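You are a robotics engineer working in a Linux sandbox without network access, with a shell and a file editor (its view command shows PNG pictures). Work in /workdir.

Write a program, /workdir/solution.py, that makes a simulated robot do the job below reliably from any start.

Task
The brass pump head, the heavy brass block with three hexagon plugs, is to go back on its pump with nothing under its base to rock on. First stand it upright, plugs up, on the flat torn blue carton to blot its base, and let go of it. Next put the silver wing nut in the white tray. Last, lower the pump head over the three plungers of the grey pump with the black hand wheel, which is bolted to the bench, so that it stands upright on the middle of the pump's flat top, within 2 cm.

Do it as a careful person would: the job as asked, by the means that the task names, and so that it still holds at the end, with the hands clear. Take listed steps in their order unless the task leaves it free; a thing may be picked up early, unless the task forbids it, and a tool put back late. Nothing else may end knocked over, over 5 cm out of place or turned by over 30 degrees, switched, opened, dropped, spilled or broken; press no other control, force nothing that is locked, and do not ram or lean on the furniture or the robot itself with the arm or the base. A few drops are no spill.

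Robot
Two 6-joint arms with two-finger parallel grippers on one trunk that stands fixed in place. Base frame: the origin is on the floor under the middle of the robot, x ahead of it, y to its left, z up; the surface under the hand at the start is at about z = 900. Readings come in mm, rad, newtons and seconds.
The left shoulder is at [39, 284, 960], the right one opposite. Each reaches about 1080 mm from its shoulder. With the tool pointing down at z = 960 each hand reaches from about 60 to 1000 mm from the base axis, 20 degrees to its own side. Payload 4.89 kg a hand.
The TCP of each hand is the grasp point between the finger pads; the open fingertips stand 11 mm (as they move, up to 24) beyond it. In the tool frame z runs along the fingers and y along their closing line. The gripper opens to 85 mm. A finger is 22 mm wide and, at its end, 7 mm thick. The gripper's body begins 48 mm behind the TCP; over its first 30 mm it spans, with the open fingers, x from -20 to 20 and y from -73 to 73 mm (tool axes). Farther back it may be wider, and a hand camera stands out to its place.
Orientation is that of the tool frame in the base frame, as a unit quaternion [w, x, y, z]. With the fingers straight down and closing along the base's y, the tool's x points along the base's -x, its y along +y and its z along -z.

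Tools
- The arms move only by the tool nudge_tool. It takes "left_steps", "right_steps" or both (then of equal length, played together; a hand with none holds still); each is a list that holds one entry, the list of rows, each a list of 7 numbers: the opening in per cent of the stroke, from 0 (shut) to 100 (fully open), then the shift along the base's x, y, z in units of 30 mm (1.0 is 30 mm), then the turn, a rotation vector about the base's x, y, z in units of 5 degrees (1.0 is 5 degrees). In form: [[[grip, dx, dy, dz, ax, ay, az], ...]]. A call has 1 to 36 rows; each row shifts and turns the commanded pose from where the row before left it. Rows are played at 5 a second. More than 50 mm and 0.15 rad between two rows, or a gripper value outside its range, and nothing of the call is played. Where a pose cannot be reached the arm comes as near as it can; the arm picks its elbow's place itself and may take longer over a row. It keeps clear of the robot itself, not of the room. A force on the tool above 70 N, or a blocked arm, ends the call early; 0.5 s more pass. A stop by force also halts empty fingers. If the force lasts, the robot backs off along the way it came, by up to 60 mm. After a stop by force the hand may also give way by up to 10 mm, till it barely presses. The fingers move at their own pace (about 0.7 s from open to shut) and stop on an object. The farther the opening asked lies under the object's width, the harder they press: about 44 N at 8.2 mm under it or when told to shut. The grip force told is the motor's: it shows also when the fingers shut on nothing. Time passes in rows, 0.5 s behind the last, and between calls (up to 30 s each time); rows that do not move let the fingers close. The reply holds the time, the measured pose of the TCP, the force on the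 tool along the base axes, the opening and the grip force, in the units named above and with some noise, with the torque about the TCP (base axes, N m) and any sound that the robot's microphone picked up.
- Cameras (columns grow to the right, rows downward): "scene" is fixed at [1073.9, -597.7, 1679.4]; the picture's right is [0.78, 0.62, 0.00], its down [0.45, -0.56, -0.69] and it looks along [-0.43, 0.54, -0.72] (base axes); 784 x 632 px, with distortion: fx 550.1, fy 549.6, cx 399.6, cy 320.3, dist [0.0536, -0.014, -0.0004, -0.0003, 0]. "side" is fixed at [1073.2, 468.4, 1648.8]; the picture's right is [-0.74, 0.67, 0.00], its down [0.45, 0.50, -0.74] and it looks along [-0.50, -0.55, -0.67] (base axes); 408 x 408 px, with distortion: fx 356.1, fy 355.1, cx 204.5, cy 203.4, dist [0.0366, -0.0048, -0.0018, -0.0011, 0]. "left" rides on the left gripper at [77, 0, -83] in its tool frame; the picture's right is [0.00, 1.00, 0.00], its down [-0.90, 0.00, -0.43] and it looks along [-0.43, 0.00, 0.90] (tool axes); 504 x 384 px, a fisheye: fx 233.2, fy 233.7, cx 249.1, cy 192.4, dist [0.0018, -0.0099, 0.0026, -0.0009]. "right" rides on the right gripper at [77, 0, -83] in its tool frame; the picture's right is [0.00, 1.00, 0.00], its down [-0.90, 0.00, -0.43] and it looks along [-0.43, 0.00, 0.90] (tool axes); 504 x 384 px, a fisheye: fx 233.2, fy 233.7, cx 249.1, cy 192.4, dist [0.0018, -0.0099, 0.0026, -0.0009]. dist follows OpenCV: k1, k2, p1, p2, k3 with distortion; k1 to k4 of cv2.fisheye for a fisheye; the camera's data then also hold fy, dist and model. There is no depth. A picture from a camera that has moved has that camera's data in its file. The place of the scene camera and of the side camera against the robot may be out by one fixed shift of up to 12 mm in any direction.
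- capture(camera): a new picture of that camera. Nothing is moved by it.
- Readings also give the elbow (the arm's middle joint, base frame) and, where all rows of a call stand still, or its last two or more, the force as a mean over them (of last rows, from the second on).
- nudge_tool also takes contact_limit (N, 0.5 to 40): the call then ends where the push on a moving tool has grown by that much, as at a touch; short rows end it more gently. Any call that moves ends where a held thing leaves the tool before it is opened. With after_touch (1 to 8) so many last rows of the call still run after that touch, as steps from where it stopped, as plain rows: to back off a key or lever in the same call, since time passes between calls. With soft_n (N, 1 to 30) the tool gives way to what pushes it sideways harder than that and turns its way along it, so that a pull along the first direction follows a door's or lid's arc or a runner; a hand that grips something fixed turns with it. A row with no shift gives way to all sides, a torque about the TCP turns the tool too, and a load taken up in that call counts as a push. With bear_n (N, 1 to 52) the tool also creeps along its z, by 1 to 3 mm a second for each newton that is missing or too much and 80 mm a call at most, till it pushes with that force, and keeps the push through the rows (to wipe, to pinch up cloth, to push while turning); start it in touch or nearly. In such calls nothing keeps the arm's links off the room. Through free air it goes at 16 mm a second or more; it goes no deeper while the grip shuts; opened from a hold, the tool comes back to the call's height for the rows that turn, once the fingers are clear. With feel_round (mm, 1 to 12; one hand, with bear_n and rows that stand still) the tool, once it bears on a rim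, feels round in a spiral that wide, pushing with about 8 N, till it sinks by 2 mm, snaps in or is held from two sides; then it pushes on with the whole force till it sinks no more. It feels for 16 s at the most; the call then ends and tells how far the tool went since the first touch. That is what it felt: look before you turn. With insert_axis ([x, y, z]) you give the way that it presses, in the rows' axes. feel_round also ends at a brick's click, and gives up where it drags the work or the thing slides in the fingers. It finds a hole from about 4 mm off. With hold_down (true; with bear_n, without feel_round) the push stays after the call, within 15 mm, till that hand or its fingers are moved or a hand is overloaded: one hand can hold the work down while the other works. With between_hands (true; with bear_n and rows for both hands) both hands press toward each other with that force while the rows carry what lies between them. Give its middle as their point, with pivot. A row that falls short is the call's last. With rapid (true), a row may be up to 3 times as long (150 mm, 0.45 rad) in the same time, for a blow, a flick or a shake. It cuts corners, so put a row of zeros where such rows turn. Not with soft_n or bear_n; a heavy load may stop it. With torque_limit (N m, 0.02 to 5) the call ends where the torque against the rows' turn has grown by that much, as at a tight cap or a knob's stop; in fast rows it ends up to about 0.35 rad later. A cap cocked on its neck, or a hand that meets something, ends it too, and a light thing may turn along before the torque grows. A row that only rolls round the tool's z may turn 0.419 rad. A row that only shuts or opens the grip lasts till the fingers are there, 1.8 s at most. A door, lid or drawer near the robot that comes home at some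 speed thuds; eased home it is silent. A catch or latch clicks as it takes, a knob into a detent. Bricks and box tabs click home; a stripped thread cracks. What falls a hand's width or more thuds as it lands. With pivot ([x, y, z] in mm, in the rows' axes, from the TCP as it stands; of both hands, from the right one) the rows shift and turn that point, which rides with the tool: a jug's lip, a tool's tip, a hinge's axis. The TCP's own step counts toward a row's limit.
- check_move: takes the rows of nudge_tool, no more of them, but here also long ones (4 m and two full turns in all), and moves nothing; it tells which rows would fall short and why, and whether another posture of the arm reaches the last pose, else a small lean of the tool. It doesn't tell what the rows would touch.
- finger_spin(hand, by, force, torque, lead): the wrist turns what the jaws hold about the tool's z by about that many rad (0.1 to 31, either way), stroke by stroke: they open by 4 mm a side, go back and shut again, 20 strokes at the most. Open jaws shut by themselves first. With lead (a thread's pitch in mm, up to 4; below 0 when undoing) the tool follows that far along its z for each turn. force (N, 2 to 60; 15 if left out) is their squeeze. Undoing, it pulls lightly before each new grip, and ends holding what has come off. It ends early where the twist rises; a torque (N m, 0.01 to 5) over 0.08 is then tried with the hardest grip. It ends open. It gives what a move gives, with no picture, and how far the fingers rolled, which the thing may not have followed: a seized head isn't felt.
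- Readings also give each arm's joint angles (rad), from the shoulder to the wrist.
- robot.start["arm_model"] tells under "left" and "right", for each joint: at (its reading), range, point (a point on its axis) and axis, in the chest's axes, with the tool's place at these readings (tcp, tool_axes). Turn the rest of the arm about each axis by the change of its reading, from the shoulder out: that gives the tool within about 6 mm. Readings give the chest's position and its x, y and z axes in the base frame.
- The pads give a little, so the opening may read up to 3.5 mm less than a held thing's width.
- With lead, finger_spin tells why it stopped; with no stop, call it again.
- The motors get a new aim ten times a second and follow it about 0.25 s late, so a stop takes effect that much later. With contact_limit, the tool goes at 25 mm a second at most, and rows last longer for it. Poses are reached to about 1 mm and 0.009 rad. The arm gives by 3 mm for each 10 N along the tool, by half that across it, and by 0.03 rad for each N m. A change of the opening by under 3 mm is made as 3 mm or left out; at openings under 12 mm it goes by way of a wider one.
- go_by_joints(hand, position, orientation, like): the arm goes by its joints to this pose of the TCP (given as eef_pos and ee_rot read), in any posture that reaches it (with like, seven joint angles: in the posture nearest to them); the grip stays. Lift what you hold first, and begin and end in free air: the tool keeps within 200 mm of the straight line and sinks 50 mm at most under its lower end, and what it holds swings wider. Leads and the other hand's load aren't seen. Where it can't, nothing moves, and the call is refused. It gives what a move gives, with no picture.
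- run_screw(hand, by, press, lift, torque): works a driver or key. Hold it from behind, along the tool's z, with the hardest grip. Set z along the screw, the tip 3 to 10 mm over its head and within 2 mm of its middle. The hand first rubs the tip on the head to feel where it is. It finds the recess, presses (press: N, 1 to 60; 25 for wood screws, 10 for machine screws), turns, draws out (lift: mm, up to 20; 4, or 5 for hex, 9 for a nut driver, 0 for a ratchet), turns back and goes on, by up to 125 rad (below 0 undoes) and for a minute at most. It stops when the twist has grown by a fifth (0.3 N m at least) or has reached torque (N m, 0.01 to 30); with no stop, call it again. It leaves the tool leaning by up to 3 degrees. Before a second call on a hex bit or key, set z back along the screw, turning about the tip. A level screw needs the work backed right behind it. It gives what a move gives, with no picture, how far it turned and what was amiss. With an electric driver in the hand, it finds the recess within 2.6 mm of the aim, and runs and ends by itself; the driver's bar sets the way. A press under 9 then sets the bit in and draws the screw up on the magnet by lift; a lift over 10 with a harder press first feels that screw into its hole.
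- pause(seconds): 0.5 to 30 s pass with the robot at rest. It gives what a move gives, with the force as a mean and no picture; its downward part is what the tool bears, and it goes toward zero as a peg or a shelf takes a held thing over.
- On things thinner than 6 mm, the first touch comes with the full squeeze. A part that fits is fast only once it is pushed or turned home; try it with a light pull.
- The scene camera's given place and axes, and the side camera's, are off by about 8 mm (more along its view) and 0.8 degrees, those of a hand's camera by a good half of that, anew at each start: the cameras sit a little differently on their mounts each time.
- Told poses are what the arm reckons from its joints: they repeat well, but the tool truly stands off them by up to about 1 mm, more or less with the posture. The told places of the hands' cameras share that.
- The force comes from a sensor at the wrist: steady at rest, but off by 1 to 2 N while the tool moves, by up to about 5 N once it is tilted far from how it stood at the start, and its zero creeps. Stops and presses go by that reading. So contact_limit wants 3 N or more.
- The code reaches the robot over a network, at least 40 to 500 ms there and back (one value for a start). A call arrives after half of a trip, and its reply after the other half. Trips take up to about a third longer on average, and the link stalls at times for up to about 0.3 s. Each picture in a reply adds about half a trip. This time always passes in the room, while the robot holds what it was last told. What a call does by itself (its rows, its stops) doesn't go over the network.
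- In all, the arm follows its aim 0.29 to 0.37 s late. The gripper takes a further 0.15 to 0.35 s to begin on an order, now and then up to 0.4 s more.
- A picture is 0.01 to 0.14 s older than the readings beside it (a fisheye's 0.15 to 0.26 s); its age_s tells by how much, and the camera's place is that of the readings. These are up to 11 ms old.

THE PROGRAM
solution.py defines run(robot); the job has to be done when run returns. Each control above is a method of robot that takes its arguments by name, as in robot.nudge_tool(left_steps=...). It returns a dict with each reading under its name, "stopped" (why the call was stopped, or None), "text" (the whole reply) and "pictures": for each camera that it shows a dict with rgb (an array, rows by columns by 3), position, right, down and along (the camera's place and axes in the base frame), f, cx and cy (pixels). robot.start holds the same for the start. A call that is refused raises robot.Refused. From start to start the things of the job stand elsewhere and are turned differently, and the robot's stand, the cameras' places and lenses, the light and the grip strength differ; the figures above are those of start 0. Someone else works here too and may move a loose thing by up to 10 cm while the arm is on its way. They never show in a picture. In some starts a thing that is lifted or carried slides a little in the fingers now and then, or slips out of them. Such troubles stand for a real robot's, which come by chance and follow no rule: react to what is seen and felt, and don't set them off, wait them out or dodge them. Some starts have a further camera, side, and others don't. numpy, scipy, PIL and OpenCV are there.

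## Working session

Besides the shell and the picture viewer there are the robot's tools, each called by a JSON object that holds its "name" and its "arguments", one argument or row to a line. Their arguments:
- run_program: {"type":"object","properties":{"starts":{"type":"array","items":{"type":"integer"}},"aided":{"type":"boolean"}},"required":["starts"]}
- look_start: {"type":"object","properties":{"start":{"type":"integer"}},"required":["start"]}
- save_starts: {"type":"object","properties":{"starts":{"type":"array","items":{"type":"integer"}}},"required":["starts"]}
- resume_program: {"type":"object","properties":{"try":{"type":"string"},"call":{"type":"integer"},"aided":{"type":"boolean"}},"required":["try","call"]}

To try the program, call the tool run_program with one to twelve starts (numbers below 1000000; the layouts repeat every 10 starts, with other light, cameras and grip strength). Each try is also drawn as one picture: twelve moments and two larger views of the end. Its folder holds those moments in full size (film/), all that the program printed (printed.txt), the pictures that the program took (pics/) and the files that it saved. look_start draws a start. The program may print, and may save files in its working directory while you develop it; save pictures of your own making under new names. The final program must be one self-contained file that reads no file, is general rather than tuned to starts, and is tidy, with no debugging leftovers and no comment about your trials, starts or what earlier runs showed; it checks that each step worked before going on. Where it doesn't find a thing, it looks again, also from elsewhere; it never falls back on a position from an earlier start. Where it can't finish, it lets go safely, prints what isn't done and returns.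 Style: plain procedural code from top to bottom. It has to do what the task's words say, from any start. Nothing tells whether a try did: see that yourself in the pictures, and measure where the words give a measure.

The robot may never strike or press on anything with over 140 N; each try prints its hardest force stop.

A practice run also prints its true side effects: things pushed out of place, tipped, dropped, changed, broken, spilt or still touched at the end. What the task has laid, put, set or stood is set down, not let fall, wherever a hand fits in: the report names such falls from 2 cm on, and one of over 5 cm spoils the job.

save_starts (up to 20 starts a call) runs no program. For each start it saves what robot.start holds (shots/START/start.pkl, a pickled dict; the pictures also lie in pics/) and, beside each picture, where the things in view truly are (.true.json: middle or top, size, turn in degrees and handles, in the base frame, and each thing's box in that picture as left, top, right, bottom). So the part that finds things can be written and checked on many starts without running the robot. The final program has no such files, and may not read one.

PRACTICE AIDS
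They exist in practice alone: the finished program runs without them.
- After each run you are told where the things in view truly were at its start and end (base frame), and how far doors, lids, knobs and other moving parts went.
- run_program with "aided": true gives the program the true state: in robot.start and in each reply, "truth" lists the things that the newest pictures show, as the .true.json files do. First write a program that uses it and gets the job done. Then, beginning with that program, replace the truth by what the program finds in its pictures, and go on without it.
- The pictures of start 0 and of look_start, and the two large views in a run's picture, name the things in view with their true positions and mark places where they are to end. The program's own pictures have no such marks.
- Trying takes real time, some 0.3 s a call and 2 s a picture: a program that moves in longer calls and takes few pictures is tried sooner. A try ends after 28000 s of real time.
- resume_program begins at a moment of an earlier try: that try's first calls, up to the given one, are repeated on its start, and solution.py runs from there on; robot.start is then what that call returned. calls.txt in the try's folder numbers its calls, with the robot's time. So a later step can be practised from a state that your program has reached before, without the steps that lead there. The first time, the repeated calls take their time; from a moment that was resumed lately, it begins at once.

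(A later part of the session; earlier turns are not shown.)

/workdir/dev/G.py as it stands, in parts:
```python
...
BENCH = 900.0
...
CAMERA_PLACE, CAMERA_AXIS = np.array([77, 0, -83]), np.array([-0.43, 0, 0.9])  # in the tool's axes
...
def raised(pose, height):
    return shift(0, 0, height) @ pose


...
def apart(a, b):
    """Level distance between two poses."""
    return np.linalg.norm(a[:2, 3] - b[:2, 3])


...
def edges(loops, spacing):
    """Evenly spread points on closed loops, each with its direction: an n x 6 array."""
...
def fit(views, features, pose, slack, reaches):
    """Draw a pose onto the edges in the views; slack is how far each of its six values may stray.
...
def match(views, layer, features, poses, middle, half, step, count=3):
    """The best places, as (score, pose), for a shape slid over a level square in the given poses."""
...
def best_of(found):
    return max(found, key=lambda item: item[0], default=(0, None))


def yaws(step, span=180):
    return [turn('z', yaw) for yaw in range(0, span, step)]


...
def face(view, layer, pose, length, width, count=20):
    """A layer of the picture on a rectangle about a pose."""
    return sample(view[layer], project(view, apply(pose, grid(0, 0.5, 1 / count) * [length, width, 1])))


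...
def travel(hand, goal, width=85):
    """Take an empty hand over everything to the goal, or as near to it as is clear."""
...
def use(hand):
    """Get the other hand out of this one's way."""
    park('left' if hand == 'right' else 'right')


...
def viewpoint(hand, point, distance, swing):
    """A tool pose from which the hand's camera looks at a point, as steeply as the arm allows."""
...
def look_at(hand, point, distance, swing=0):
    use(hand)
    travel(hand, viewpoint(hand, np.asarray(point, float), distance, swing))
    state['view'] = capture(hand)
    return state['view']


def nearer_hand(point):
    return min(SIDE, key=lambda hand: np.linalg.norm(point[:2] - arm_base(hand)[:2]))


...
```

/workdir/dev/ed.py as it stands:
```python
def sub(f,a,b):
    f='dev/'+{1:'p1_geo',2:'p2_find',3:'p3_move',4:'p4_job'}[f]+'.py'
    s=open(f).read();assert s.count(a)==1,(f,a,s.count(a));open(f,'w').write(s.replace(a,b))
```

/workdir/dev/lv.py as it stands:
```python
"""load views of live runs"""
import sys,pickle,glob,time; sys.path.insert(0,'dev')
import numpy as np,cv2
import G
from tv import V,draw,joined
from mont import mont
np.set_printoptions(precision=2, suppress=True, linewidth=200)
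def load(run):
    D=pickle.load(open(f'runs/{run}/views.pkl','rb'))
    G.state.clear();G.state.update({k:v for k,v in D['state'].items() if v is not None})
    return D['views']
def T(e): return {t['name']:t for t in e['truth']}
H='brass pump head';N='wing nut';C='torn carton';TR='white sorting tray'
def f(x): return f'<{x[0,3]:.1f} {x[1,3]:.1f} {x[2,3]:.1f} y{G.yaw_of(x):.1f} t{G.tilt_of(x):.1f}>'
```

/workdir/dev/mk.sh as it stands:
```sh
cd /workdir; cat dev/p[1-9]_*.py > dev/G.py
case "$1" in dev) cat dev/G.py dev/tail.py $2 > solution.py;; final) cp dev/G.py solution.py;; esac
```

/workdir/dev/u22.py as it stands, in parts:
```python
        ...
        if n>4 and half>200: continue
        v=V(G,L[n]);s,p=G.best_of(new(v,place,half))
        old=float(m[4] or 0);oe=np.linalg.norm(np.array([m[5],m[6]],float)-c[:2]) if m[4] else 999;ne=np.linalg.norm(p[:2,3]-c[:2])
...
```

```bash
cd /workdir && python - <<'EOF'
import sys;sys.path.insert(0,'dev')
from ed import sub
sub(2,'''def spot_head(view, place, half):
    found = []
''','''def head_guesses(view, place, half):
    """Rough poses of the head from patches of brass and, since glare bleaches brass, from edges."""
''')
sub(2,'''                _, pose = fit([view], head_features, pose, [20, 20, 8, 3, 3, 10], (14, 8))
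                found.append(fit([view], head_features, pose, [5, 5, 5, 5, 5, 5], (8, 6, 4, 2)))
    return found
''','''                yield fit([view], head_features, pose, [20, 20, 8, 3, 3, 10], (14, 8))[1]
    for _, pose in match([view], 'light', head_features, yaws(6), [*place[:2], BENCH + 2], half, 2.5, count=2):
        if face(view, 'brass', raised(pose, 24), 120, 40).mean() > 0.2:
            yield pose


def spot_head(view, place, half):
    return [fit([view], head_features, pose, [5] * 6, (8, 6, 4, 2)) for pose in head_guesses(view, place, half)]
''')
sub(3,'''def viewpoint(hand, point, distance, swing):
    """A tool pose from which the hand's camera looks at a point, as steeply as the arm allows."""
    for lean in range(-15, 50, 5):
''','''def viewpoint(hand, point, distance, swing, least_lean):
    """A tool pose from which the hand's camera looks at a point, as steeply as the arm allows."""
    for lean in range(least_lean, 50, 5):
''')
sub(3,'''def look_at(hand, point, distance, swing=0):
    use(hand)
    travel(hand, viewpoint(hand, np.asarray(point, float), distance, swing))
''','''def look_at(hand, point, distance, swing=0, least_lean=-15):
    use(hand)
    travel(hand, viewpoint(hand, np.asarray(point, float), distance, swing, least_lean))
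''')
sub(3,'''def likely_places(spotter):
    """Places at which wide pictures show a thing and a look from high up agrees; surveys anew when they run out."""
''','''def spot_from(spotter, guess, distance, swing, least_lean):
    place = guess[:3, 3]
    return best_of(spotter(look_at(nearer_hand(place), place, distance, swing, least_lean), place, 130))


def likely_places(spotter):
    """Places at which wide pictures show a thing, best first; surveys anew when they run out.

    A doubtful place is first seen from high up, as something tall may stand there.
    """
''')
sub(3,'''                place = pose[:3, 3]
                score, pose = best_of(spotter(look_at(nearer_hand(place), place, 350), place, 130))
                if score > 0.45:
                    yield pose
''','''                if sum(scores) > 1.4 or any(spot_from(spotter, pose, 350, *way)[0] > 0.45 for way in WAYS[:2]):
                    yield pose
''')
sub(3,'''        for swing in (0, 40, -40):
            place = guess[:3, 3]
            score, pose = best_of(spotter(look_at(nearer_hand(place), place, 230, swing), place, 130))
            if score > least and (apart(pose, guess) < 60 or swing):
                return pose
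            if score > least / 2:
                guess = pose
            elif swing:
                break
''','''        for swing, least_lean in WAYS:
            score, pose = spot_from(spotter, guess, 230, swing, least_lean)
            if score > least and (apart(pose, guess) < 60 or swing):
                return pose
            if score > least / 2:
                guess = pose
            elif swing:
                break
''')
sub(1,'''CAMERA_PLACE,''','''WAYS = [(0, -15), (40, 0), (-40, 0)]  # ways to look at a place, so that glare falls elsewhere: swing, least lean
CAMERA_PLACE,''')
EOF
sh dev/mk.sh dev; sed -i 's/s,p=G.best_of(new(v,place,half))/s,p=G.best_of(G.spot_head(v,place,half));p=np.eye(4) if p is None else p/; s/glob.glob(.runs\/015_\*.)+glob.glob(.runs\/019\*.)+//' dev/u22.py; (python dev/u22.py 0 > /tmp/a0.txt & python dev/u22.py 1 > /tmp/a1.txt; wait); sort /tmp/a0.txt /tmp/a1.txt
```

```text
021_start200 .......
021_start201 ...[3si h480 old 0.42/693 new 0.42/693 t0].....
021_start202 ..[2sc h480 old 0.47/704 new 0.47/704 t0].....
021_start203 ..[2sc h480 old 0.77/31 new 0.77/31 t0]......
021_start204 .......
021_start205 ..........
021_start206 ....[13le h130 old 0.44/12 new 0.83/0 t0]...
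021_start207 .......
021_start208 .......
021_start209 ..[2sc h480 old 0.42/672 new 0.42/672 t0].[13le h130 old 0.41/6 new 0.82/1 t0][18le h130 old 0.00/999 new 0.75/1 t0][23le h130 old 0.00/999 new 0.76/1 t0][24le h130 old 0.31/709 new 0.32/738 t0][29le h130 old 0.42/5 new 0.80/1 t0]
021_start210 .......
021_start211 ..[2sc h480 old 0.34/42 new 0.34/42 t0].[13le h130 old 0.00/999 new 0.68/1 t0][18le h130 old 0.00/999 new 0.68/2 t0][23le h130 old 0.00/999 new 0.65/2 t0][24le h130 old 0.23/732 new 0.32/703 t0][29le h130 old 0.00/999 new 0.70/1 t0]
```

{"name": "run_program", "arguments": {
  "starts": [209,211,212,213,214,215,216,217,218,219,220,221],
  "aided": true
}}

```text
start 209: the program ran to its end; ended at 325 s after 99 calls; force stops 0; side effects: none; picture: runs/022_start209/film.png
truly, at the start (base frame, mm): brass pump head middle [550.0, 100.0, 924.0], turned -90.0 degrees; torn carton middle [878.0, -352.0, 907.0], turned -36.0 degrees; wing nut middle [799.0, 57.0, 992.0], turned -90.0 degrees; white sorting tray middle [588.0, -358.0, 909.0], turned 99.0 degrees; pump deck top [790.0, 110.0, 982.0], turned -90.0 degrees; valve plug middle [550.0, 130.0, 951.0], turned -90.0 degrees; valve plug middle [550.0, 100.0, 951.0], turned -90.0 degrees; valve plug middle [550.0, 70.0, 951.0], turned -90.0 degrees; large o-ring middle [669.0, -186.0, 901.0], turned 20.0 degrees; left pump plunger middle [790.0, 140.0, 987.0], slid to -0.0 (shut -4.0, open 4.0); middle pump plunger middle [790.0, 110.0, 991.0], slid to 3.5 (shut -4.0, open 4.0); worn oil seal middle [790.0, 140.0, 984.0], turned -90.0 degrees; large o-ring middle [677.0, -163.0, 902.0], turned -70.0 degrees; worn oil seal middle [790.0, 110.0, 984.0], turned -40.0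 degrees; large o-ring middle [686.0, -165.0, 901.0], turned 0.0 degrees; worn oil seal middle [790.0, 80.0, 984.0], turned 10.0 degrees
truly, at the end (base frame, mm): brass pump head middle [790.0, 110.0, 1006.0], turned -90.0 degrees; torn carton middle [878.0, -350.0, 907.0], turned -36.0 degrees; wing nut middle [587.0, -360.0, 914.0], turned -56.0 degrees; white sorting tray middle [588.0, -358.0, 909.0], turned 99.0 degrees; pump deck top [790.0, 110.0, 982.0], turned -90.0 degrees; shop rag middle [449.0, 629.0, 914.0], its own corners [[465.0, 695.0, 901.0], [487.0, 546.0, 903.0], [424.0, 562.0, 917.0], [423.0, 664.0, 901.0]], 42% lying open
truly, parts that move: left pump plunger slides from -4 (shut) to 4 (open) mm: -0 at the start, -0 to -0 on the way, -0 at the end; middle pump plunger slides from -4 (shut) to 4 (open) mm: 3.5 at the start, 3.5 to 3.5 on the way, 3.5 at the end; pump hand wheel turns from 0 (shut) to 360 (open) degrees: 0 at the start, 0 to 0 on the way, 0 at the end; right pump plunger slides from -4 (shut) to 4 (open) mm: -3.5 at the start, -3.5 to -3.5 on the way, -3.5 at the end; torn carton flap turns from 0 (shut) to 120 (open) degrees: -0 at the start, -6.1 to -0 on the way, -5.5 at the end
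Done: blotting the pump head on the carton
Done: putting the wing nut in the tray
Done: seating the pump head on the pump
Done: taking the hands clear

start 211: the program ran to its end; ended at 275 s after 98 calls; force stops 0; side effects: none; picture: runs/022_start211/film.png
truly, at the start (base frame, mm): brass pump head middle [450.0, 150.0, 924.0], turned -90.0 degrees; torn carton middle [771.0, -218.0, 907.0], turned -49.0 degrees; wing nut middle [699.0, 107.0, 992.0], turned -90.0 degrees; white sorting tray middle [469.0, -294.0, 909.0], turned 144.0 degrees; pump deck top [690.0, 160.0, 982.0], turned -90.0 degrees; valve plug middle [450.0, 180.0, 951.0], turned -90.0 degrees; valve plug middle [450.0, 150.0, 951.0], turned -90.0 degrees; middle pump plunger middle [690.0, 160.0, 991.0], slid to 3.5 (shut -4.0, open 4.0); left pump plunger middle [690.0, 190.0, 987.0], slid to -0.0 (shut -4.0, open 4.0); valve plug middle [450.0, 120.0, 951.0], turned -90.0 degrees; worn oil seal middle [690.0, 190.0, 984.0], turned -90.0 degrees; worn oil seal middle [690.0, 160.0, 984.0], turned -40.0 degrees; worn oil seal middle [690.0, 130.0, 984.0], turned 10.0 degrees; right pump plunger middle [690.0, 130.0, 984.0], slid to -3.5 (shut -4.0, open 4.0); pump hand wheel middle [690.0, 246.0, 948.0], turned to 0.0 degrees (shut 0.0, open 360.0); hex key middle [580.0, 35.0, 902.0], turned -10.0 degrees
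truly, at the end (base frame, mm): brass pump head middle [690.0, 160.0, 1006.0], turned -90.0 degrees; torn carton middle [771.0, -218.0, 907.0], turned -49.0 degrees; wing nut middle [470.0, -294.0, 914.0], turned -163.0 degrees; white sorting tray middle [469.0, -294.0, 909.0], turned 144.0 degrees; pump deck top [690.0, 160.0, 982.0], turned -90.0 degrees; shop rag middle [349.0, 679.0, 914.0], its own corners [[365.0, 745.0, 901.0], [387.0, 596.0, 903.0], [324.0, 612.0, 917.0], [323.0, 714.0, 901.0]], 42% lying open; seal carrier middle [650.0, -450.0, 906.0], turned -70.0 degrees; steel dip cup middle [705.0, -600.0, 925.0], turned -90.0 degrees; nail brush middle [720.0, 560.0, 917.0], turned -80.0 degrees
truly, parts that move: middle pump plunger slides from -4 (shut) to 4 (open) mm: 3.5 at the start, 3.5 to 3.5 on the way, 3.5 at the end; left pump plunger slides from -4 (shut) to 4 (open) mm: -0 at the start, -0 to -0 on the way, -0 at the end; right pump plunger slides from -4 (shut) to 4 (open) mm: -3.5 at the start, -3.5 to -3.5 on the way, -3.5 at the end; pump hand wheel turns from 0 (shut) to 360 (open) degrees: 0 at the start, 0 to 0 on the way, 0 at the end; torn carton flap turns from 0 (shut) to 120 (open) degrees: -0 at the start, -4.3 to -0 on the way, -4.1 at the end
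Done: blotting the pump head on the carton
Done: putting the wing nut in the tray
Done: seating the pump head on the pump
Done: taking the hands clear

start 212: the program ran to its end; ended at 400 s after 142 calls; force stops 0; side effects: none; picture: runs/022_start212/film.png
truly, at the start (base frame, mm): brass pump head middle [500.0, 200.0, 924.0], turned -90.0 degrees; torn carton middle [882.0, -265.0, 907.0], turned -172.0 degrees; wing nut middle [749.0, 157.0, 992.0], turned -90.0 degrees; white sorting tray middle [418.0, -19.0, 909.0], turned -85.0 degrees; pump deck top [740.0, 210.0, 982.0], turned -90.0 degrees; valve plug middle [500.0, 230.0, 951.0], turned -90.0 degrees; valve plug middle [500.0, 200.0, 951.0], turned -90.0 degrees; left pump plunger middle [740.0, 240.0, 987.0], slid to -0.0 (shut -4.0, open 4.0); worn oil seal middle [740.0, 240.0, 984.0], turned -90.0 degrees; valve plug middle [500.0, 170.0, 951.0], turned -90.0 degrees; middle pump plunger middle [740.0, 210.0, 991.0], slid to 3.5 (shut -4.0, open 4.0); pump hand wheel middle [740.0, 296.0, 948.0], turned to 0.0 degrees (shut 0.0, open 360.0); worn oil seal middle [740.0, 210.0, 984.0], turned -40.0 degrees; worn oil seal middle [740.0, 180.0, 984.0], turned 10.0 degrees; right pump plunger middle [740.0, 180.0, 984.0], slid to -3.5 (shut -4.0, open 4.0); hex key middle [630.0, 85.0, 902.0], turned -10.0 degrees
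truly, at the end (base frame, mm): brass pump head middle [740.0, 210.0, 1006.0], turned -90.0 degrees; torn carton middle [883.0, -267.0, 907.0], turned -172.0 degrees; wing nut middle [418.0, -19.0, 914.0], turned -51.0 degrees; white sorting tray middle [418.0, -19.0, 909.0], turned -85.0 degrees; pump deck top [740.0, 210.0, 982.0], turned -90.0 degrees; shop rag middle [399.0, 729.0, 914.0], its own corners [[415.0, 795.0, 901.0], [437.0, 646.0, 903.0], [374.0, 662.0, 917.0], [373.0, 764.0, 901.0]], 42% lying open
truly, parts that move: left pump plunger slides from -4 (shut) to 4 (open) mm: -0 at the start, -0 to -0 on the way, -0 at the end; middle pump plunger slides from -4 (shut) to 4 (open) mm: 3.5 at the start, 3.5 to 3.5 on the way, 3.5 at the end; pump hand wheel turns from 0 (shut) to 360 (open) degrees: 0 at the start, 0 to 0 on the way, 0 at the end; right pump plunger slides from -4 (shut) to 4 (open) mm: -3.5 at the start, -3.5 to -3.5 on the way, -3.5 at the end; torn carton flap turns from 0 (shut) to 120 (open) degrees: -0 at the start, -4.2 to -0 on the way, -4.2 at the end; top right spares cabinet drawer slides from 0 (shut) to 125 (open) mm: 0 at the start, 0 to 0 on the way, 0 at the end; middle right spares cabinet drawer slides from 0 (shut) to 125 (open) mm: 0 at the start, 0 to 0 on the way, 0 at the end; top third spares cabinet drawer slides from 0 (shut) to 125 (open) mm: 0 at the start, 0 to 0 on the way, 0 at the end
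The pump head slipped out of the fingers.
The pump head slipped out of the fingers.
The pump head slipped out of the fingers.
Done: blotting the pump head on the carton
Done: putting the wing nut in the tray
Done: seating the pump head on the pump
Done: taking the hands clear

start 213: the program ran to its end; ended at 374 s after 137 calls; force stops 0; side effects: none; picture: runs/022_start213/film.png
truly, at the start (base frame, mm): brass pump head middle [500.0, 200.0, 924.0], turned -90.0 degrees; torn carton middle [899.0, -273.0, 907.0], turned -134.0 degrees; wing nut middle [749.0, 157.0, 992.0], turned -90.0 degrees; white sorting tray middle [542.0, -224.0, 909.0], turned -178.0 degrees; pump deck top [740.0, 210.0, 982.0], turned -90.0 degrees; water seal middle [630.0, -231.0, 902.0], turned 10.0 degrees; water seal middle [649.0, -242.0, 902.0], turned -50.0 degrees; scuffed brass spacer middle [651.0, -200.0, 904.0], turned -70.0 degrees; valve plug middle [500.0, 170.0, 951.0], turned -90.0 degrees; valve plug middle [500.0, 200.0, 951.0], turned -90.0 degrees; water seal middle [675.0, -253.0, 902.0], turned -90.0 degrees; valve plug middle [500.0, 230.0, 951.0], turned -90.0 degrees; clean brass spacer middle [678.0, -227.0, 904.0], turned -12.0 degrees; oil seal middle [670.0, -173.0, 902.0], turned -90.0 degrees; oil seal middle [685.0, -192.0, 902.0], turned -60.0 degrees; large o-ring middle [619.0, -86.0, 901.0], turned 20.0 degrees
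truly, at the end (base frame, mm): brass pump head middle [741.0, 210.0, 1006.0], turned -91.0 degrees; torn carton middle [899.0, -273.0, 907.0], turned -134.0 degrees; wing nut middle [542.0, -224.0, 914.0], turned -53.0 degrees; white sorting tray middle [542.0, -224.0, 909.0], turned -177.0 degrees; pump deck top [740.0, 210.0, 982.0], turned -90.0 degrees; shop rag middle [399.0, 729.0, 914.0], its own corners [[415.0, 795.0, 901.0], [437.0, 646.0, 903.0], [374.0, 662.0, 917.0], [373.0, 764.0, 901.0]], 42% lying open
truly, parts that move: middle pump plunger slides from -4 (shut) to 4 (open) mm: 3.5 at the start, 3.5 to 3.5 on the way, 3.5 at the end; left pump plunger slides from -4 (shut) to 4 (open) mm: -0 at the start, -0 to -0 on the way, -0 at the end; right pump plunger slides from -4 (shut) to 4 (open) mm: -3.5 at the start, -3.5 to -3.5 on the way, -3.5 at the end; pump hand wheel turns from 0 (shut) to 360 (open) degrees: 0 at the start, 0 to 0 on the way, 0 at the end; torn carton flap turns from 0 (shut) to 120 (open) degrees: -0 at the start, -6.1 to -0 on the way, -6.1 at the end; top right spares cabinet drawer slides from 0 (shut) to 125 (open) mm: 0 at the start, 0 to 0 on the way, 0 at the end; middle right spares cabinet drawer slides from 0 (shut) to 125 (open) mm: 0 at the start, 0 to 0 on the way, 0 at the end; top third spares cabinet drawer slides from 0 (shut) to 125 (open) mm: 0 at the start, 0 to 0 on the way, 0 at the end
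Done: blotting the pump head on the carton
The wing nut slipped out of the fingers.
Done: putting the wing nut in the tray
Done: seating the pump head on the pump
Done: taking the hands clear

start 214: the program ran to its end; ended at 361 s after 131 calls; force stops 0; side effects: none; picture: runs/022_start214/film.png
truly, at the start (base frame, mm): brass pump head middle [500.0, 100.0, 924.0], turned -90.0 degrees; torn carton middle [823.0, -300.0, 907.0], turned 64.0 degrees; wing nut middle [749.0, 57.0, 992.0], turned -90.0 degrees; white sorting tray middle [517.0, -272.0, 909.0], turned -66.0 degrees; pump deck top [740.0, 110.0, 982.0], turned -90.0 degrees; water seal middle [630.0, -331.0, 902.0], turned 10.0 degrees; large o-ring middle [619.0, -186.0, 901.0], turned 20.0 degrees; scuffed brass spacer middle [651.0, -300.0, 904.0], turned -70.0 degrees; water seal middle [649.0, -342.0, 902.0], turned -50.0 degrees; large o-ring middle [627.0, -163.0, 902.0], turned -70.0 degrees; oil seal middle [670.0, -273.0, 902.0], turned -90.0 degrees; large o-ring middle [636.0, -165.0, 901.0], turned 0.0 degrees; clean brass spacer middle [678.0, -327.0, 904.0], turned -12.0 degrees; oil seal middle [685.0, -292.0, 902.0], turned -60.0 degrees; valve plug middle [500.0, 130.0, 951.0], turned -90.0 degrees; valve plug middle [500.0, 100.0, 951.0], turned -90.0 degrees
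truly, at the end (base frame, mm): brass pump head middle [739.0, 110.0, 1006.0], turned -90.0 degrees; torn carton middle [822.0, -300.0, 907.0], turned 64.0 degrees; wing nut middle [523.0, -271.0, 909.0], turned -75.0 degrees; white sorting tray middle [517.0, -272.0, 909.0], turned -66.0 degrees; pump deck top [740.0, 110.0, 982.0], turned -90.0 degrees; shop rag middle [399.0, 629.0, 914.0], its own corners [[415.0, 695.0, 901.0], [437.0, 546.0, 903.0], [374.0, 562.0, 917.0], [373.0, 664.0, 901.0]], 42% lying open; seal carrier middle [700.0, -500.0, 906.0], turned -70.0 degrees
truly, parts that move: left pump plunger slides from -4 (shut) to 4 (open) mm: -0 at the start, -0 to -0 on the way, -0 at the end; middle pump plunger slides from -4 (shut) to 4 (open) mm: 3.5 at the start, 3.5 to 3.5 on the way, 3.5 at the end; pump hand wheel turns from 0 (shut) to 360 (open) degrees: 0 at the start, 0 to 0 on the way, 0 at the end; right pump plunger slides from -4 (shut) to 4 (open) mm: -3.5 at the start, -3.5 to -3.5 on the way, -3.5 at the end; torn carton flap turns from 0 (shut) to 120 (open) degrees: -0 at the start, -6.1 to -0 on the way, -6.1 at the end
Done: blotting the pump head on the carton
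The wing nut slipped out of the fingers.
Done: putting the wing nut in the tray
Done: seating the pump head on the pump
Done: taking the hands clear

start 215: the program ran to its end; ended at 327 s after 104 calls; force stops 0; side effects: none; picture: runs/022_start215/film.png
truly, at the start (base frame, mm): brass pump head middle [450.0, 100.0, 924.0], turned -90.0 degrees; torn carton middle [858.0, -383.0, 907.0], turned -156.0 degrees; wing nut middle [699.0, 57.0, 992.0], turned -90.0 degrees; white sorting tray middle [424.0, -339.0, 909.0], turned 113.0 degrees; pump deck top [690.0, 110.0, 982.0], turned -90.0 degrees; valve plug middle [450.0, 70.0, 951.0], turned -90.0 degrees; valve plug middle [450.0, 100.0, 951.0], turned -90.0 degrees; valve plug middle [450.0, 130.0, 951.0], turned -90.0 degrees; middle pump plunger middle [690.0, 110.0, 991.0], slid to 3.5 (shut -4.0, open 4.0); worn oil seal middle [690.0, 80.0, 984.0], turned 10.0 degrees; right pump plunger middle [690.0, 80.0, 984.0], slid to -3.5 (shut -4.0, open 4.0); worn oil seal middle [690.0, 110.0, 984.0], turned -40.0 degrees; left pump plunger middle [690.0, 140.0, 987.0], slid to -0.0 (shut -4.0, open 4.0); worn oil seal middle [690.0, 140.0, 984.0], turned -90.0 degrees; hex key middle [580.0, -15.0, 902.0], turned -10.0 degrees; scuffed brass spacer middle [601.0, -300.0, 904.0], turned -70.0 degrees
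truly, at the end (base frame, mm): brass pump head middle [690.0, 111.0, 1006.0], turned -90.0 degrees; torn carton middle [859.0, -385.0, 907.0], turned -156.0 degrees; wing nut middle [423.0, -339.0, 914.0], turned -167.0 degrees; white sorting tray middle [424.0, -339.0, 909.0], turned 113.0 degrees; pump deck top [690.0, 110.0, 982.0], turned -90.0 degrees; shop rag middle [349.0, 629.0, 914.0], its own corners [[365.0, 695.0, 901.0], [387.0, 546.0, 903.0], [324.0, 562.0, 917.0], [323.0, 664.0, 901.0]], 42% lying open; seal carrier middle [650.0, -500.0, 906.0], turned -70.0 degrees; water seal middle [580.0, -331.0, 902.0], turned 10.0 degrees; water seal middle [599.0, -342.0, 902.0], turned -50.0 degrees; task lamp button middle [670.0, 705.0, 912.0], slid to -0.0 (shut 0.0, open 3.0); steel dip cup middle [705.0, -650.0, 925.0], turned -90.0 degrees; water seal middle [625.0, -353.0, 902.0], turned -90.0 degrees; nail brush middle [720.0, 510.0, 917.0], turned -80.0 degrees
truly, parts that move: middle pump plunger slides from -4 (shut) to 4 (open) mm: 3.5 at the start, 3.5 to 3.5 on the way, 3.5 at the end; right pump plunger slides from -4 (shut) to 4 (open) mm: -3.5 at the start, -3.5 to -3.5 on the way, -3.5 at the end; left pump plunger slides from -4 (shut) to 4 (open) mm: -0 at the start, -0 to -0 on the way, -0 at the end; pump hand wheel turns from 0 (shut) to 360 (open) degrees: 0 at the start, 0 to 0 on the way, 0 at the end; task lamp button slides from 0 (shut) to 3 (open) mm: -0 at the start, -0 to -0 on the way, -0 at the end; torn carton flap turns from 0 (shut) to 120 (open) degrees: -0 at the start, -6.1 to -0 on the way, -6.1 at the end; top right spares cabinet drawer slides from 0 (shut) to 125 (open) mm: 0 at the start, 0 to 0 on the way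, 0 at the end; middle right spares cabinet drawer slides from 0 (shut) to 125 (open) mm: 0 at the start, 0 to 0 on the way, 0 at the end
Done: blotting the pump head on the carton
Done: putting the wing nut in the tray
Done: seating the pump head on the pump
Done: taking the hands clear

start 216: the program ran to its end; ended at 289 s after 99 calls; force stops 0; side effects: none; picture: runs/022_start216/film.png
truly, at the start (base frame, mm): brass pump head middle [500.0, 200.0, 924.0], turned -90.0 degrees; torn carton middle [892.0, -26.0, 907.0], turned 26.0 degrees; wing nut middle [749.0, 157.0, 992.0], turned -90.0 degrees; white sorting tray middle [541.0, -285.0, 909.0], turned 100.0 degrees; pump deck top [740.0, 210.0, 982.0], turned -90.0 degrees; valve plug middle [500.0, 170.0, 951.0], turned -90.0 degrees; valve plug middle [500.0, 200.0, 951.0], turned -90.0 degrees; valve plug middle [500.0, 230.0, 951.0], turned -90.0 degrees; water seal middle [630.0, -231.0, 902.0], turned 10.0 degrees; scuffed brass spacer middle [651.0, -200.0, 904.0], turned -70.0 degrees; water seal middle [649.0, -242.0, 902.0], turned -50.0 degrees; oil seal middle [670.0, -173.0, 902.0], turned -90.0 degrees; clean brass spacer middle [678.0, -227.0, 904.0], turned -12.0 degrees; water seal middle [675.0, -253.0, 902.0], turned -90.0 degrees; large o-ring middle [619.0, -86.0, 901.0], turned 20.0 degrees; oil seal middle [685.0, -192.0, 902.0], turned -60.0 degrees
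truly, at the end (base frame, mm): brass pump head middle [740.0, 209.0, 1006.0], turned -90.0 degrees; torn carton middle [892.0, -26.0, 907.0], turned 26.0 degrees; wing nut middle [540.0, -287.0, 914.0], turned -56.0 degrees; white sorting tray middle [541.0, -285.0, 909.0], turned 100.0 degrees; pump deck top [740.0, 210.0, 982.0], turned -90.0 degrees; shop rag middle [399.0, 729.0, 914.0], its own corners [[415.0, 795.0, 901.0], [437.0, 646.0, 903.0], [374.0, 662.0, 917.0], [373.0, 764.0, 901.0]], 42% lying open
truly, parts that move: middle pump plunger slides from -4 (shut) to 4 (open) mm: 3.5 at the start, 3.5 to 3.5 on the way, 3.5 at the end; left pump plunger slides from -4 (shut) to 4 (open) mm: -0 at the start, -0 to -0 on the way, -0 at the end; right pump plunger slides from -4 (shut) to 4 (open) mm: -3.5 at the start, -3.5 to -3.5 on the way, -3.5 at the end; pump hand wheel turns from 0 (shut) to 360 (open) degrees: 0 at the start, 0 to 0 on the way, 0 at the end; torn carton flap turns from 0 (shut) to 120 (open) degrees: -0 at the start, -6.1 to -0 on the way, -6.1 at the end; middle left spares cabinet drawer slides from 0 (shut) to 125 (open) mm: 0 at the start, 0 to 0 on the way, 0 at the end; top left spares cabinet drawer slides from 0 (shut) to 125 (open) mm: 0 at the start, 0 to 0 on the way, 0 at the end; middle second spares cabinet drawer slides from 0 (shut) to 125 (open) mm: 0 at the start, 0 to 0 on the way, 0 at the end
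Done: blotting the pump head on the carton
Done: putting the wing nut in the tray
Done: seating the pump head on the pump
Done: taking the hands clear

start 217: the program ran to its end; ended at 297 s after 99 calls; force stops 0; side effects: none; picture: runs/022_start217/film.png
truly, at the start (base frame, mm): brass pump head middle [450.0, 200.0, 924.0], turned -90.0 degrees; torn carton middle [859.0, 37.0, 907.0], turned 11.0 degrees; wing nut middle [686.0, 163.0, 992.0], turned -3.0 degrees; white sorting tray middle [361.0, -50.0, 909.0], turned -73.0 degrees; pump deck top [690.0, 210.0, 982.0], turned -90.0 degrees; valve plug middle [450.0, 230.0, 951.0], turned -90.0 degrees; valve plug middle [450.0, 200.0, 951.0], turned -90.0 degrees; valve plug middle [450.0, 170.0, 951.0], turned -90.0 degrees; left pump plunger middle [690.0, 240.0, 987.0], slid to -0.0 (shut -4.0, open 4.0); worn oil seal middle [690.0, 240.0, 984.0], turned -90.0 degrees; pump hand wheel middle [690.0, 296.0, 948.0], turned to 0.0 degrees (shut 0.0, open 360.0); middle pump plunger middle [690.0, 210.0, 991.0], slid to 3.5 (shut -4.0, open 4.0); worn oil seal middle [690.0, 210.0, 984.0], turned -40.0 degrees; worn oil seal middle [690.0, 180.0, 984.0], turned 10.0 degrees; right pump plunger middle [690.0, 180.0, 984.0], slid to -3.5 (shut -4.0, open 4.0); large o-ring middle [569.0, -86.0, 901.0], turned 20.0 degrees
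truly, at the end (base frame, mm): brass pump head middle [689.0, 209.0, 1006.0], turned -90.0 degrees; torn carton middle [858.0, 37.0, 907.0], turned 11.0 degrees; wing nut middle [361.0, -50.0, 914.0], turned 34.0 degrees; white sorting tray middle [361.0, -50.0, 909.0], turned -73.0 degrees; pump deck top [690.0, 210.0, 982.0], turned -90.0 degrees; shop rag middle [349.0, 729.0, 914.0], its own corners [[365.0, 795.0, 901.0], [387.0, 646.0, 903.0], [324.0, 662.0, 917.0], [323.0, 764.0, 901.0]], 42% lying open; steel dip cup middle [705.0, -550.0, 925.0], turned -90.0 degrees; seal carrier middle [650.0, -400.0, 906.0], turned -70.0 degrees; nail brush middle [720.0, 610.0, 917.0], turned -80.0 degrees
truly, parts that move: left pump plunger slides from -4 (shut) to 4 (open) mm: -0 at the start, -0 to -0 on the way, -0 at the end; pump hand wheel turns from 0 (shut) to 360 (open) degrees: 0 at the start, 0 to 0 on the way, 0 at the end; middle pump plunger slides from -4 (shut) to 4 (open) mm: 3.5 at the start, 3.5 to 3.5 on the way, 3.5 at the end; right pump plunger slides from -4 (shut) to 4 (open) mm: -3.5 at the start, -3.5 to -3.5 on the way, -3.5 at the end; torn carton flap turns from 0 (shut) to 120 (open) degrees: -0 at the start, -6.1 to -0 on the way, -6.1 at the end; middle left spares cabinet drawer slides from 0 (shut) to 125 (open) mm: 0 at the start, 0 to 0 on the way, 0 at the end; top left spares cabinet drawer slides from 0 (shut) to 125 (open) mm: 0 at the start, 0 to 0 on the way, 0 at the end; bottom left spares cabinet drawer slides from 0 (shut) to 125 (open) mm: 0 at the start, 0 to 0 on the way, 0 at the end
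Done: blotting the pump head on the carton
Done: putting the wing nut in the tray
Done: seating the pump head on the pump
Done: taking the hands clear

start 218: the program ran to its end; ended at 363 s after 133 calls; force stops 0; side effects: none; picture: runs/022_start218/film.png
truly, at the start (base frame, mm): brass pump head middle [500.0, 150.0, 924.0], turned -90.0 degrees; torn carton middle [865.0, -219.0, 907.0], turned -154.0 degrees; wing nut middle [749.0, 107.0, 992.0], turned -90.0 degrees; white sorting tray middle [515.0, -186.0, 909.0], turned 16.0 degrees; pump deck top [740.0, 160.0, 982.0], turned -90.0 degrees; valve plug middle [500.0, 120.0, 951.0], turned -90.0 degrees; valve plug middle [500.0, 150.0, 951.0], turned -90.0 degrees; valve plug middle [500.0, 180.0, 951.0], turned -90.0 degrees; water seal middle [630.0, -281.0, 902.0], turned 10.0 degrees; scuffed brass spacer middle [651.0, -250.0, 904.0], turned -70.0 degrees; water seal middle [649.0, -292.0, 902.0], turned -50.0 degrees; large o-ring middle [619.0, -136.0, 901.0], turned 20.0 degrees; oil seal middle [670.0, -223.0, 902.0], turned -90.0 degrees; clean brass spacer middle [678.0, -277.0, 904.0], turned -12.0 degrees; water seal middle [675.0, -303.0, 902.0], turned -90.0 degrees; oil seal middle [685.0, -242.0, 902.0], turned -60.0 degrees
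truly, at the end (base frame, mm): brass pump head middle [740.0, 161.0, 1006.0], turned -90.0 degrees; torn carton middle [868.0, -220.0, 907.0], turned -153.0 degrees; wing nut middle [516.0, -187.0, 914.0], turned -53.0 degrees; white sorting tray middle [515.0, -186.0, 909.0], turned 16.0 degrees; pump deck top [740.0, 160.0, 982.0], turned -90.0 degrees; shop rag middle [399.0, 679.0, 914.0], its own corners [[415.0, 745.0, 901.0], [437.0, 596.0, 903.0], [374.0, 612.0, 917.0], [373.0, 714.0, 901.0]], 42% lying open; seal carrier middle [700.0, -450.0, 906.0], turned -70.0 degrees
truly, parts that move: left pump plunger slides from -4 (shut) to 4 (open) mm: -0 at the start, -0 to -0 on the way, -0 at the end; middle pump plunger slides from -4 (shut) to 4 (open) mm: 3.5 at the start, 3.5 to 3.5 on the way, 3.5 at the end; right pump plunger slides from -4 (shut) to 4 (open) mm: -3.5 at the start, -3.5 to -3.5 on the way, -3.5 at the end; pump hand wheel turns from 0 (shut) to 360 (open) degrees: 0 at the start, 0 to 0 on the way, 0 at the end; torn carton flap turns from 0 (shut) to 120 (open) degrees: -0 at the start, -6.1 to -0 on the way, -6 at the end; middle left spares cabinet drawer slides from 0 (shut) to 125 (open) mm: 0 at the start, 0 to 0 on the way, 0 at the end
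The pump head slipped out of the fingers.
The pump head has slid in the fingers and is set down for a new grip.
Done: blotting the pump head on the carton
Done: putting the wing nut in the tray
Done: seating the pump head on the pump
Done: taking the hands clear

start 219: the program ran to its end; ended at 427 s after 146 calls; force stops 0; side effects: none; picture: runs/022_start219/film.png
truly, at the start (base frame, mm): brass pump head middle [550.0, 100.0, 924.0], turned -90.0 degrees; torn carton middle [878.0, -352.0, 907.0], turned -36.0 degrees; wing nut middle [799.0, 57.0, 992.0], turned -90.0 degrees; white sorting tray middle [588.0, -358.0, 909.0], turned 99.0 degrees; pump deck top [790.0, 110.0, 982.0], turned -90.0 degrees; valve plug middle [550.0, 130.0, 951.0], turned -90.0 degrees; valve plug middle [550.0, 100.0, 951.0], turned -90.0 degrees; valve plug middle [550.0, 70.0, 951.0], turned -90.0 degrees; water seal middle [680.0, -331.0, 902.0], turned 10.0 degrees; scuffed brass spacer middle [701.0, -300.0, 904.0], turned -70.0 degrees; water seal middle [699.0, -342.0, 902.0], turned -50.0 degrees
truly, at the end (base frame, mm): brass pump head middle [553.0, 98.0, 924.0], turned -103.0 degrees; torn carton middle [878.0, -352.0, 907.0], turned -36.0 degrees; wing nut middle [799.0, 57.0, 992.0], turned -90.0 degrees; white sorting tray middle [588.0, -358.0, 909.0], turned 99.0 degrees; pump deck top [790.0, 110.0, 982.0], turned -90.0 degrees; valve plug middle [553.0, 98.0, 951.0], turned -98.0 degrees; valve plug middle [546.0, 69.0, 951.0], turned -103.0 degrees; valve plug middle [560.0, 127.0, 951.0], turned -103.0 degrees; hex key middle [680.0, -15.0, 902.0], turned -10.0 degrees; worn oil seal middle [790.0, 110.0, 984.0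], turned -40.0 degrees; middle pump plunger middle [790.0, 110.0, 991.0], slid to 3.5 (shut -4.0, open 4.0); worn oil seal middle [790.0, 80.0, 984.0], turned 10.0 degrees; right pump plunger middle [790.0, 80.0, 984.0], slid to -3.5 (shut -4.0, open 4.0); worn oil seal middle [790.0, 140.0, 984.0], turned -90.0 degrees; left pump plunger middle [790.0, 140.0, 987.0], slid to -0.0 (shut -4.0, open 4.0); pump hand wheel middle [790.0, 196.0, 948.0], turned to 0.0 degrees (shut 0.0, open 360.0)
truly, parts that move: left pump plunger slides from -4 (shut) to 4 (open) mm: -0 at the start, -0 to -0 on the way, -0 at the end; middle pump plunger slides from -4 (shut) to 4 (open) mm: 3.5 at the start, 3.5 to 3.5 on the way, 3.5 at the end; pump hand wheel turns from 0 (shut) to 360 (open) degrees: 0 at the start, 0 to 0 on the way, 0 at the end; right pump plunger slides from -4 (shut) to 4 (open) mm: -3.5 at the start, -3.5 to -3.5 on the way, -3.5 at the end; torn carton flap turns from 0 (shut) to 120 (open) degrees: -0 at the start, -0 to -0 on the way, -0 at the end
The pump head slipped out of the fingers.
The pump head has slid in the fingers and is set down for a new grip.
The pump head has slid in the fingers and is set down for a new grip.
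The pump head slipped out of the fingers.
The pump head has slid in the fingers and is set down for a new grip.
The pump head slipped out of the fingers.
The pump head has slid in the fingers and is set down for a new grip.
The pump head slipped out of the fingers.
Stopped, as the pump head would not stay on the carton. Not done: blotting the pump head on the carton; putting the wing nut in the tray; seating the pump head on the pump; taking the hands clear

start 220: the program ran to its end; ended at 330 s after 124 calls; force stops 0; side effects: none; picture: runs/022_start220/film.png
truly, at the start (base frame, mm): brass pump head middle [550.0, 150.0, 924.0], turned -90.0 degrees; torn carton middle [860.0, -331.0, 908.0], turned -4.0 degrees; wing nut middle [799.0, 107.0, 992.0], turned -90.0 degrees; white sorting tray middle [425.0, -48.0, 909.0], turned -169.0 degrees; pump deck top [790.0, 160.0, 982.0], turned -90.0 degrees; valve plug middle [550.0, 180.0, 951.0], turned -90.0 degrees; valve plug middle [550.0, 150.0, 951.0], turned -90.0 degrees; valve plug middle [550.0, 120.0, 951.0], turned -90.0 degrees; left pump plunger middle [790.0, 190.0, 987.0], slid to -0.0 (shut -4.0, open 4.0); middle pump plunger middle [790.0, 160.0, 991.0], slid to 3.5 (shut -4.0, open 4.0); worn oil seal middle [790.0, 190.0, 984.0], turned -90.0 degrees; worn oil seal middle [790.0, 160.0, 984.0], turned -40.0 degrees; worn oil seal middle [790.0, 130.0, 984.0], turned 10.0 degrees; right pump plunger middle [790.0, 130.0, 984.0], slid to -3.5 (shut -4.0, open 4.0); pump hand wheel middle [790.0, 246.0, 948.0], turned to 0.0 degrees (shut 0.0, open 360.0); hex key middle [680.0, 35.0, 902.0], turned -10.0 degrees
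truly, at the end (base frame, mm): brass pump head middle [790.0, 160.0, 1006.0], turned -90.0 degrees; torn carton middle [859.0, -330.0, 908.0], turned -4.0 degrees; wing nut middle [426.0, -48.0, 914.0], turned -53.0 degrees; white sorting tray middle [425.0, -48.0, 909.0], turned -169.0 degrees; pump deck top [790.0, 160.0, 982.0], turned -90.0 degrees; shop rag middle [449.0, 679.0, 914.0], its own corners [[465.0, 745.0, 901.0], [487.0, 596.0, 903.0], [424.0, 612.0, 917.0], [423.0, 714.0, 901.0]], 42% lying open
truly, parts that move: left pump plunger slides from -4 (shut) to 4 (open) mm: -0 at the start, -0 to -0 on the way, -0 at the end; middle pump plunger slides from -4 (shut) to 4 (open) mm: 3.5 at the start, 3.5 to 3.5 on the way, 3.5 at the end; right pump plunger slides from -4 (shut) to 4 (open) mm: -3.5 at the start, -3.5 to -3.5 on the way, -3.5 at the end; pump hand wheel turns from 0 (shut) to 360 (open) degrees: 0 at the start, 0 to 0 on the way, 0 at the end; torn carton flap turns from 0 (shut) to 120 (open) degrees: 2.4 at the start, 2.4 to 2.7 on the way, 2.4 at the end
The pump head slipped out of the fingers.
The pump head slipped out of the fingers.
Done: blotting the pump head on the carton
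Done: putting the wing nut in the tray
Done: seating the pump head on the pump
Done: taking the hands clear

start 221: the program ran to its end; ended at 308 s after 117 calls; force stops 0; side effects: none; picture: runs/022_start221/film.png
truly, at the start (base frame, mm): brass pump head middle [450.0, 150.0, 924.0], turned -90.0 degrees; torn carton middle [771.0, -218.0, 907.0], turned -49.0 degrees; wing nut middle [699.0, 107.0, 992.0], turned -90.0 degrees; white sorting tray middle [469.0, -294.0, 909.0], turned 144.0 degrees; pump deck top [690.0, 160.0, 982.0], turned -90.0 degrees; scuffed brass spacer middle [601.0, -250.0, 904.0], turned -70.0 degrees; water seal middle [580.0, -281.0, 902.0], turned 10.0 degrees; valve plug middle [450.0, 120.0, 951.0], turned -90.0 degrees; water seal middle [599.0, -292.0, 902.0], turned -50.0 degrees; valve plug middle [450.0, 150.0, 951.0], turned -90.0 degrees; oil seal middle [620.0, -223.0, 902.0], turned -90.0 degrees; large o-ring middle [569.0, -136.0, 901.0], turned 20.0 degrees; valve plug middle [450.0, 180.0, 951.0], turned -90.0 degrees; clean brass spacer middle [628.0, -277.0, 904.0], turned -12.0 degrees; oil seal middle [635.0, -242.0, 902.0], turned -60.0 degrees; water seal middle [625.0, -303.0, 902.0], turned -90.0 degrees
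truly, at the end (base frame, mm): brass pump head middle [690.0, 160.0, 1006.0], turned -90.0 degrees; torn carton middle [772.0, -217.0, 907.0], turned -49.0 degrees; wing nut middle [469.0, -292.0, 914.0], turned -163.0 degrees; white sorting tray middle [469.0, -294.0, 909.0], turned 144.0 degrees; pump deck top [690.0, 160.0, 982.0], turned -90.0 degrees; shop rag middle [349.0, 679.0, 914.0], its own corners [[365.0, 745.0, 901.0], [387.0, 596.0, 903.0], [324.0, 612.0, 917.0], [323.0, 714.0, 901.0]], 42% lying open; seal carrier middle [650.0, -450.0, 906.0], turned -70.0 degrees; steel dip cup middle [705.0, -600.0, 925.0], turned -90.0 degrees; nail brush middle [720.0, 560.0, 917.0], turned -80.0 degrees
truly, parts that move: left pump plunger slides from -4 (shut) to 4 (open) mm: -0 at the start, -0 to -0 on the way, -0 at the end; middle pump plunger slides from -4 (shut) to 4 (open) mm: 3.5 at the start, 3.5 to 3.5 on the way, 3.5 at the end; right pump plunger slides from -4 (shut) to 4 (open) mm: -3.5 at the start, -3.5 to -3.5 on the way, -3.5 at the end; pump hand wheel turns from 0 (shut) to 360 (open) degrees: 0 at the start, 0 to 0 on the way, 0 at the end; torn carton flap turns from 0 (shut) to 120 (open) degrees: -0 at the start, -4.3 to -0 on the way, -4.2 at the end
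Done: blotting the pump head on the carton
Done: putting the wing nut in the tray
The pump head has slid in the fingers and is set down for a new grip.
Done: seating the pump head on the pump
Done: taking the hands clear
```

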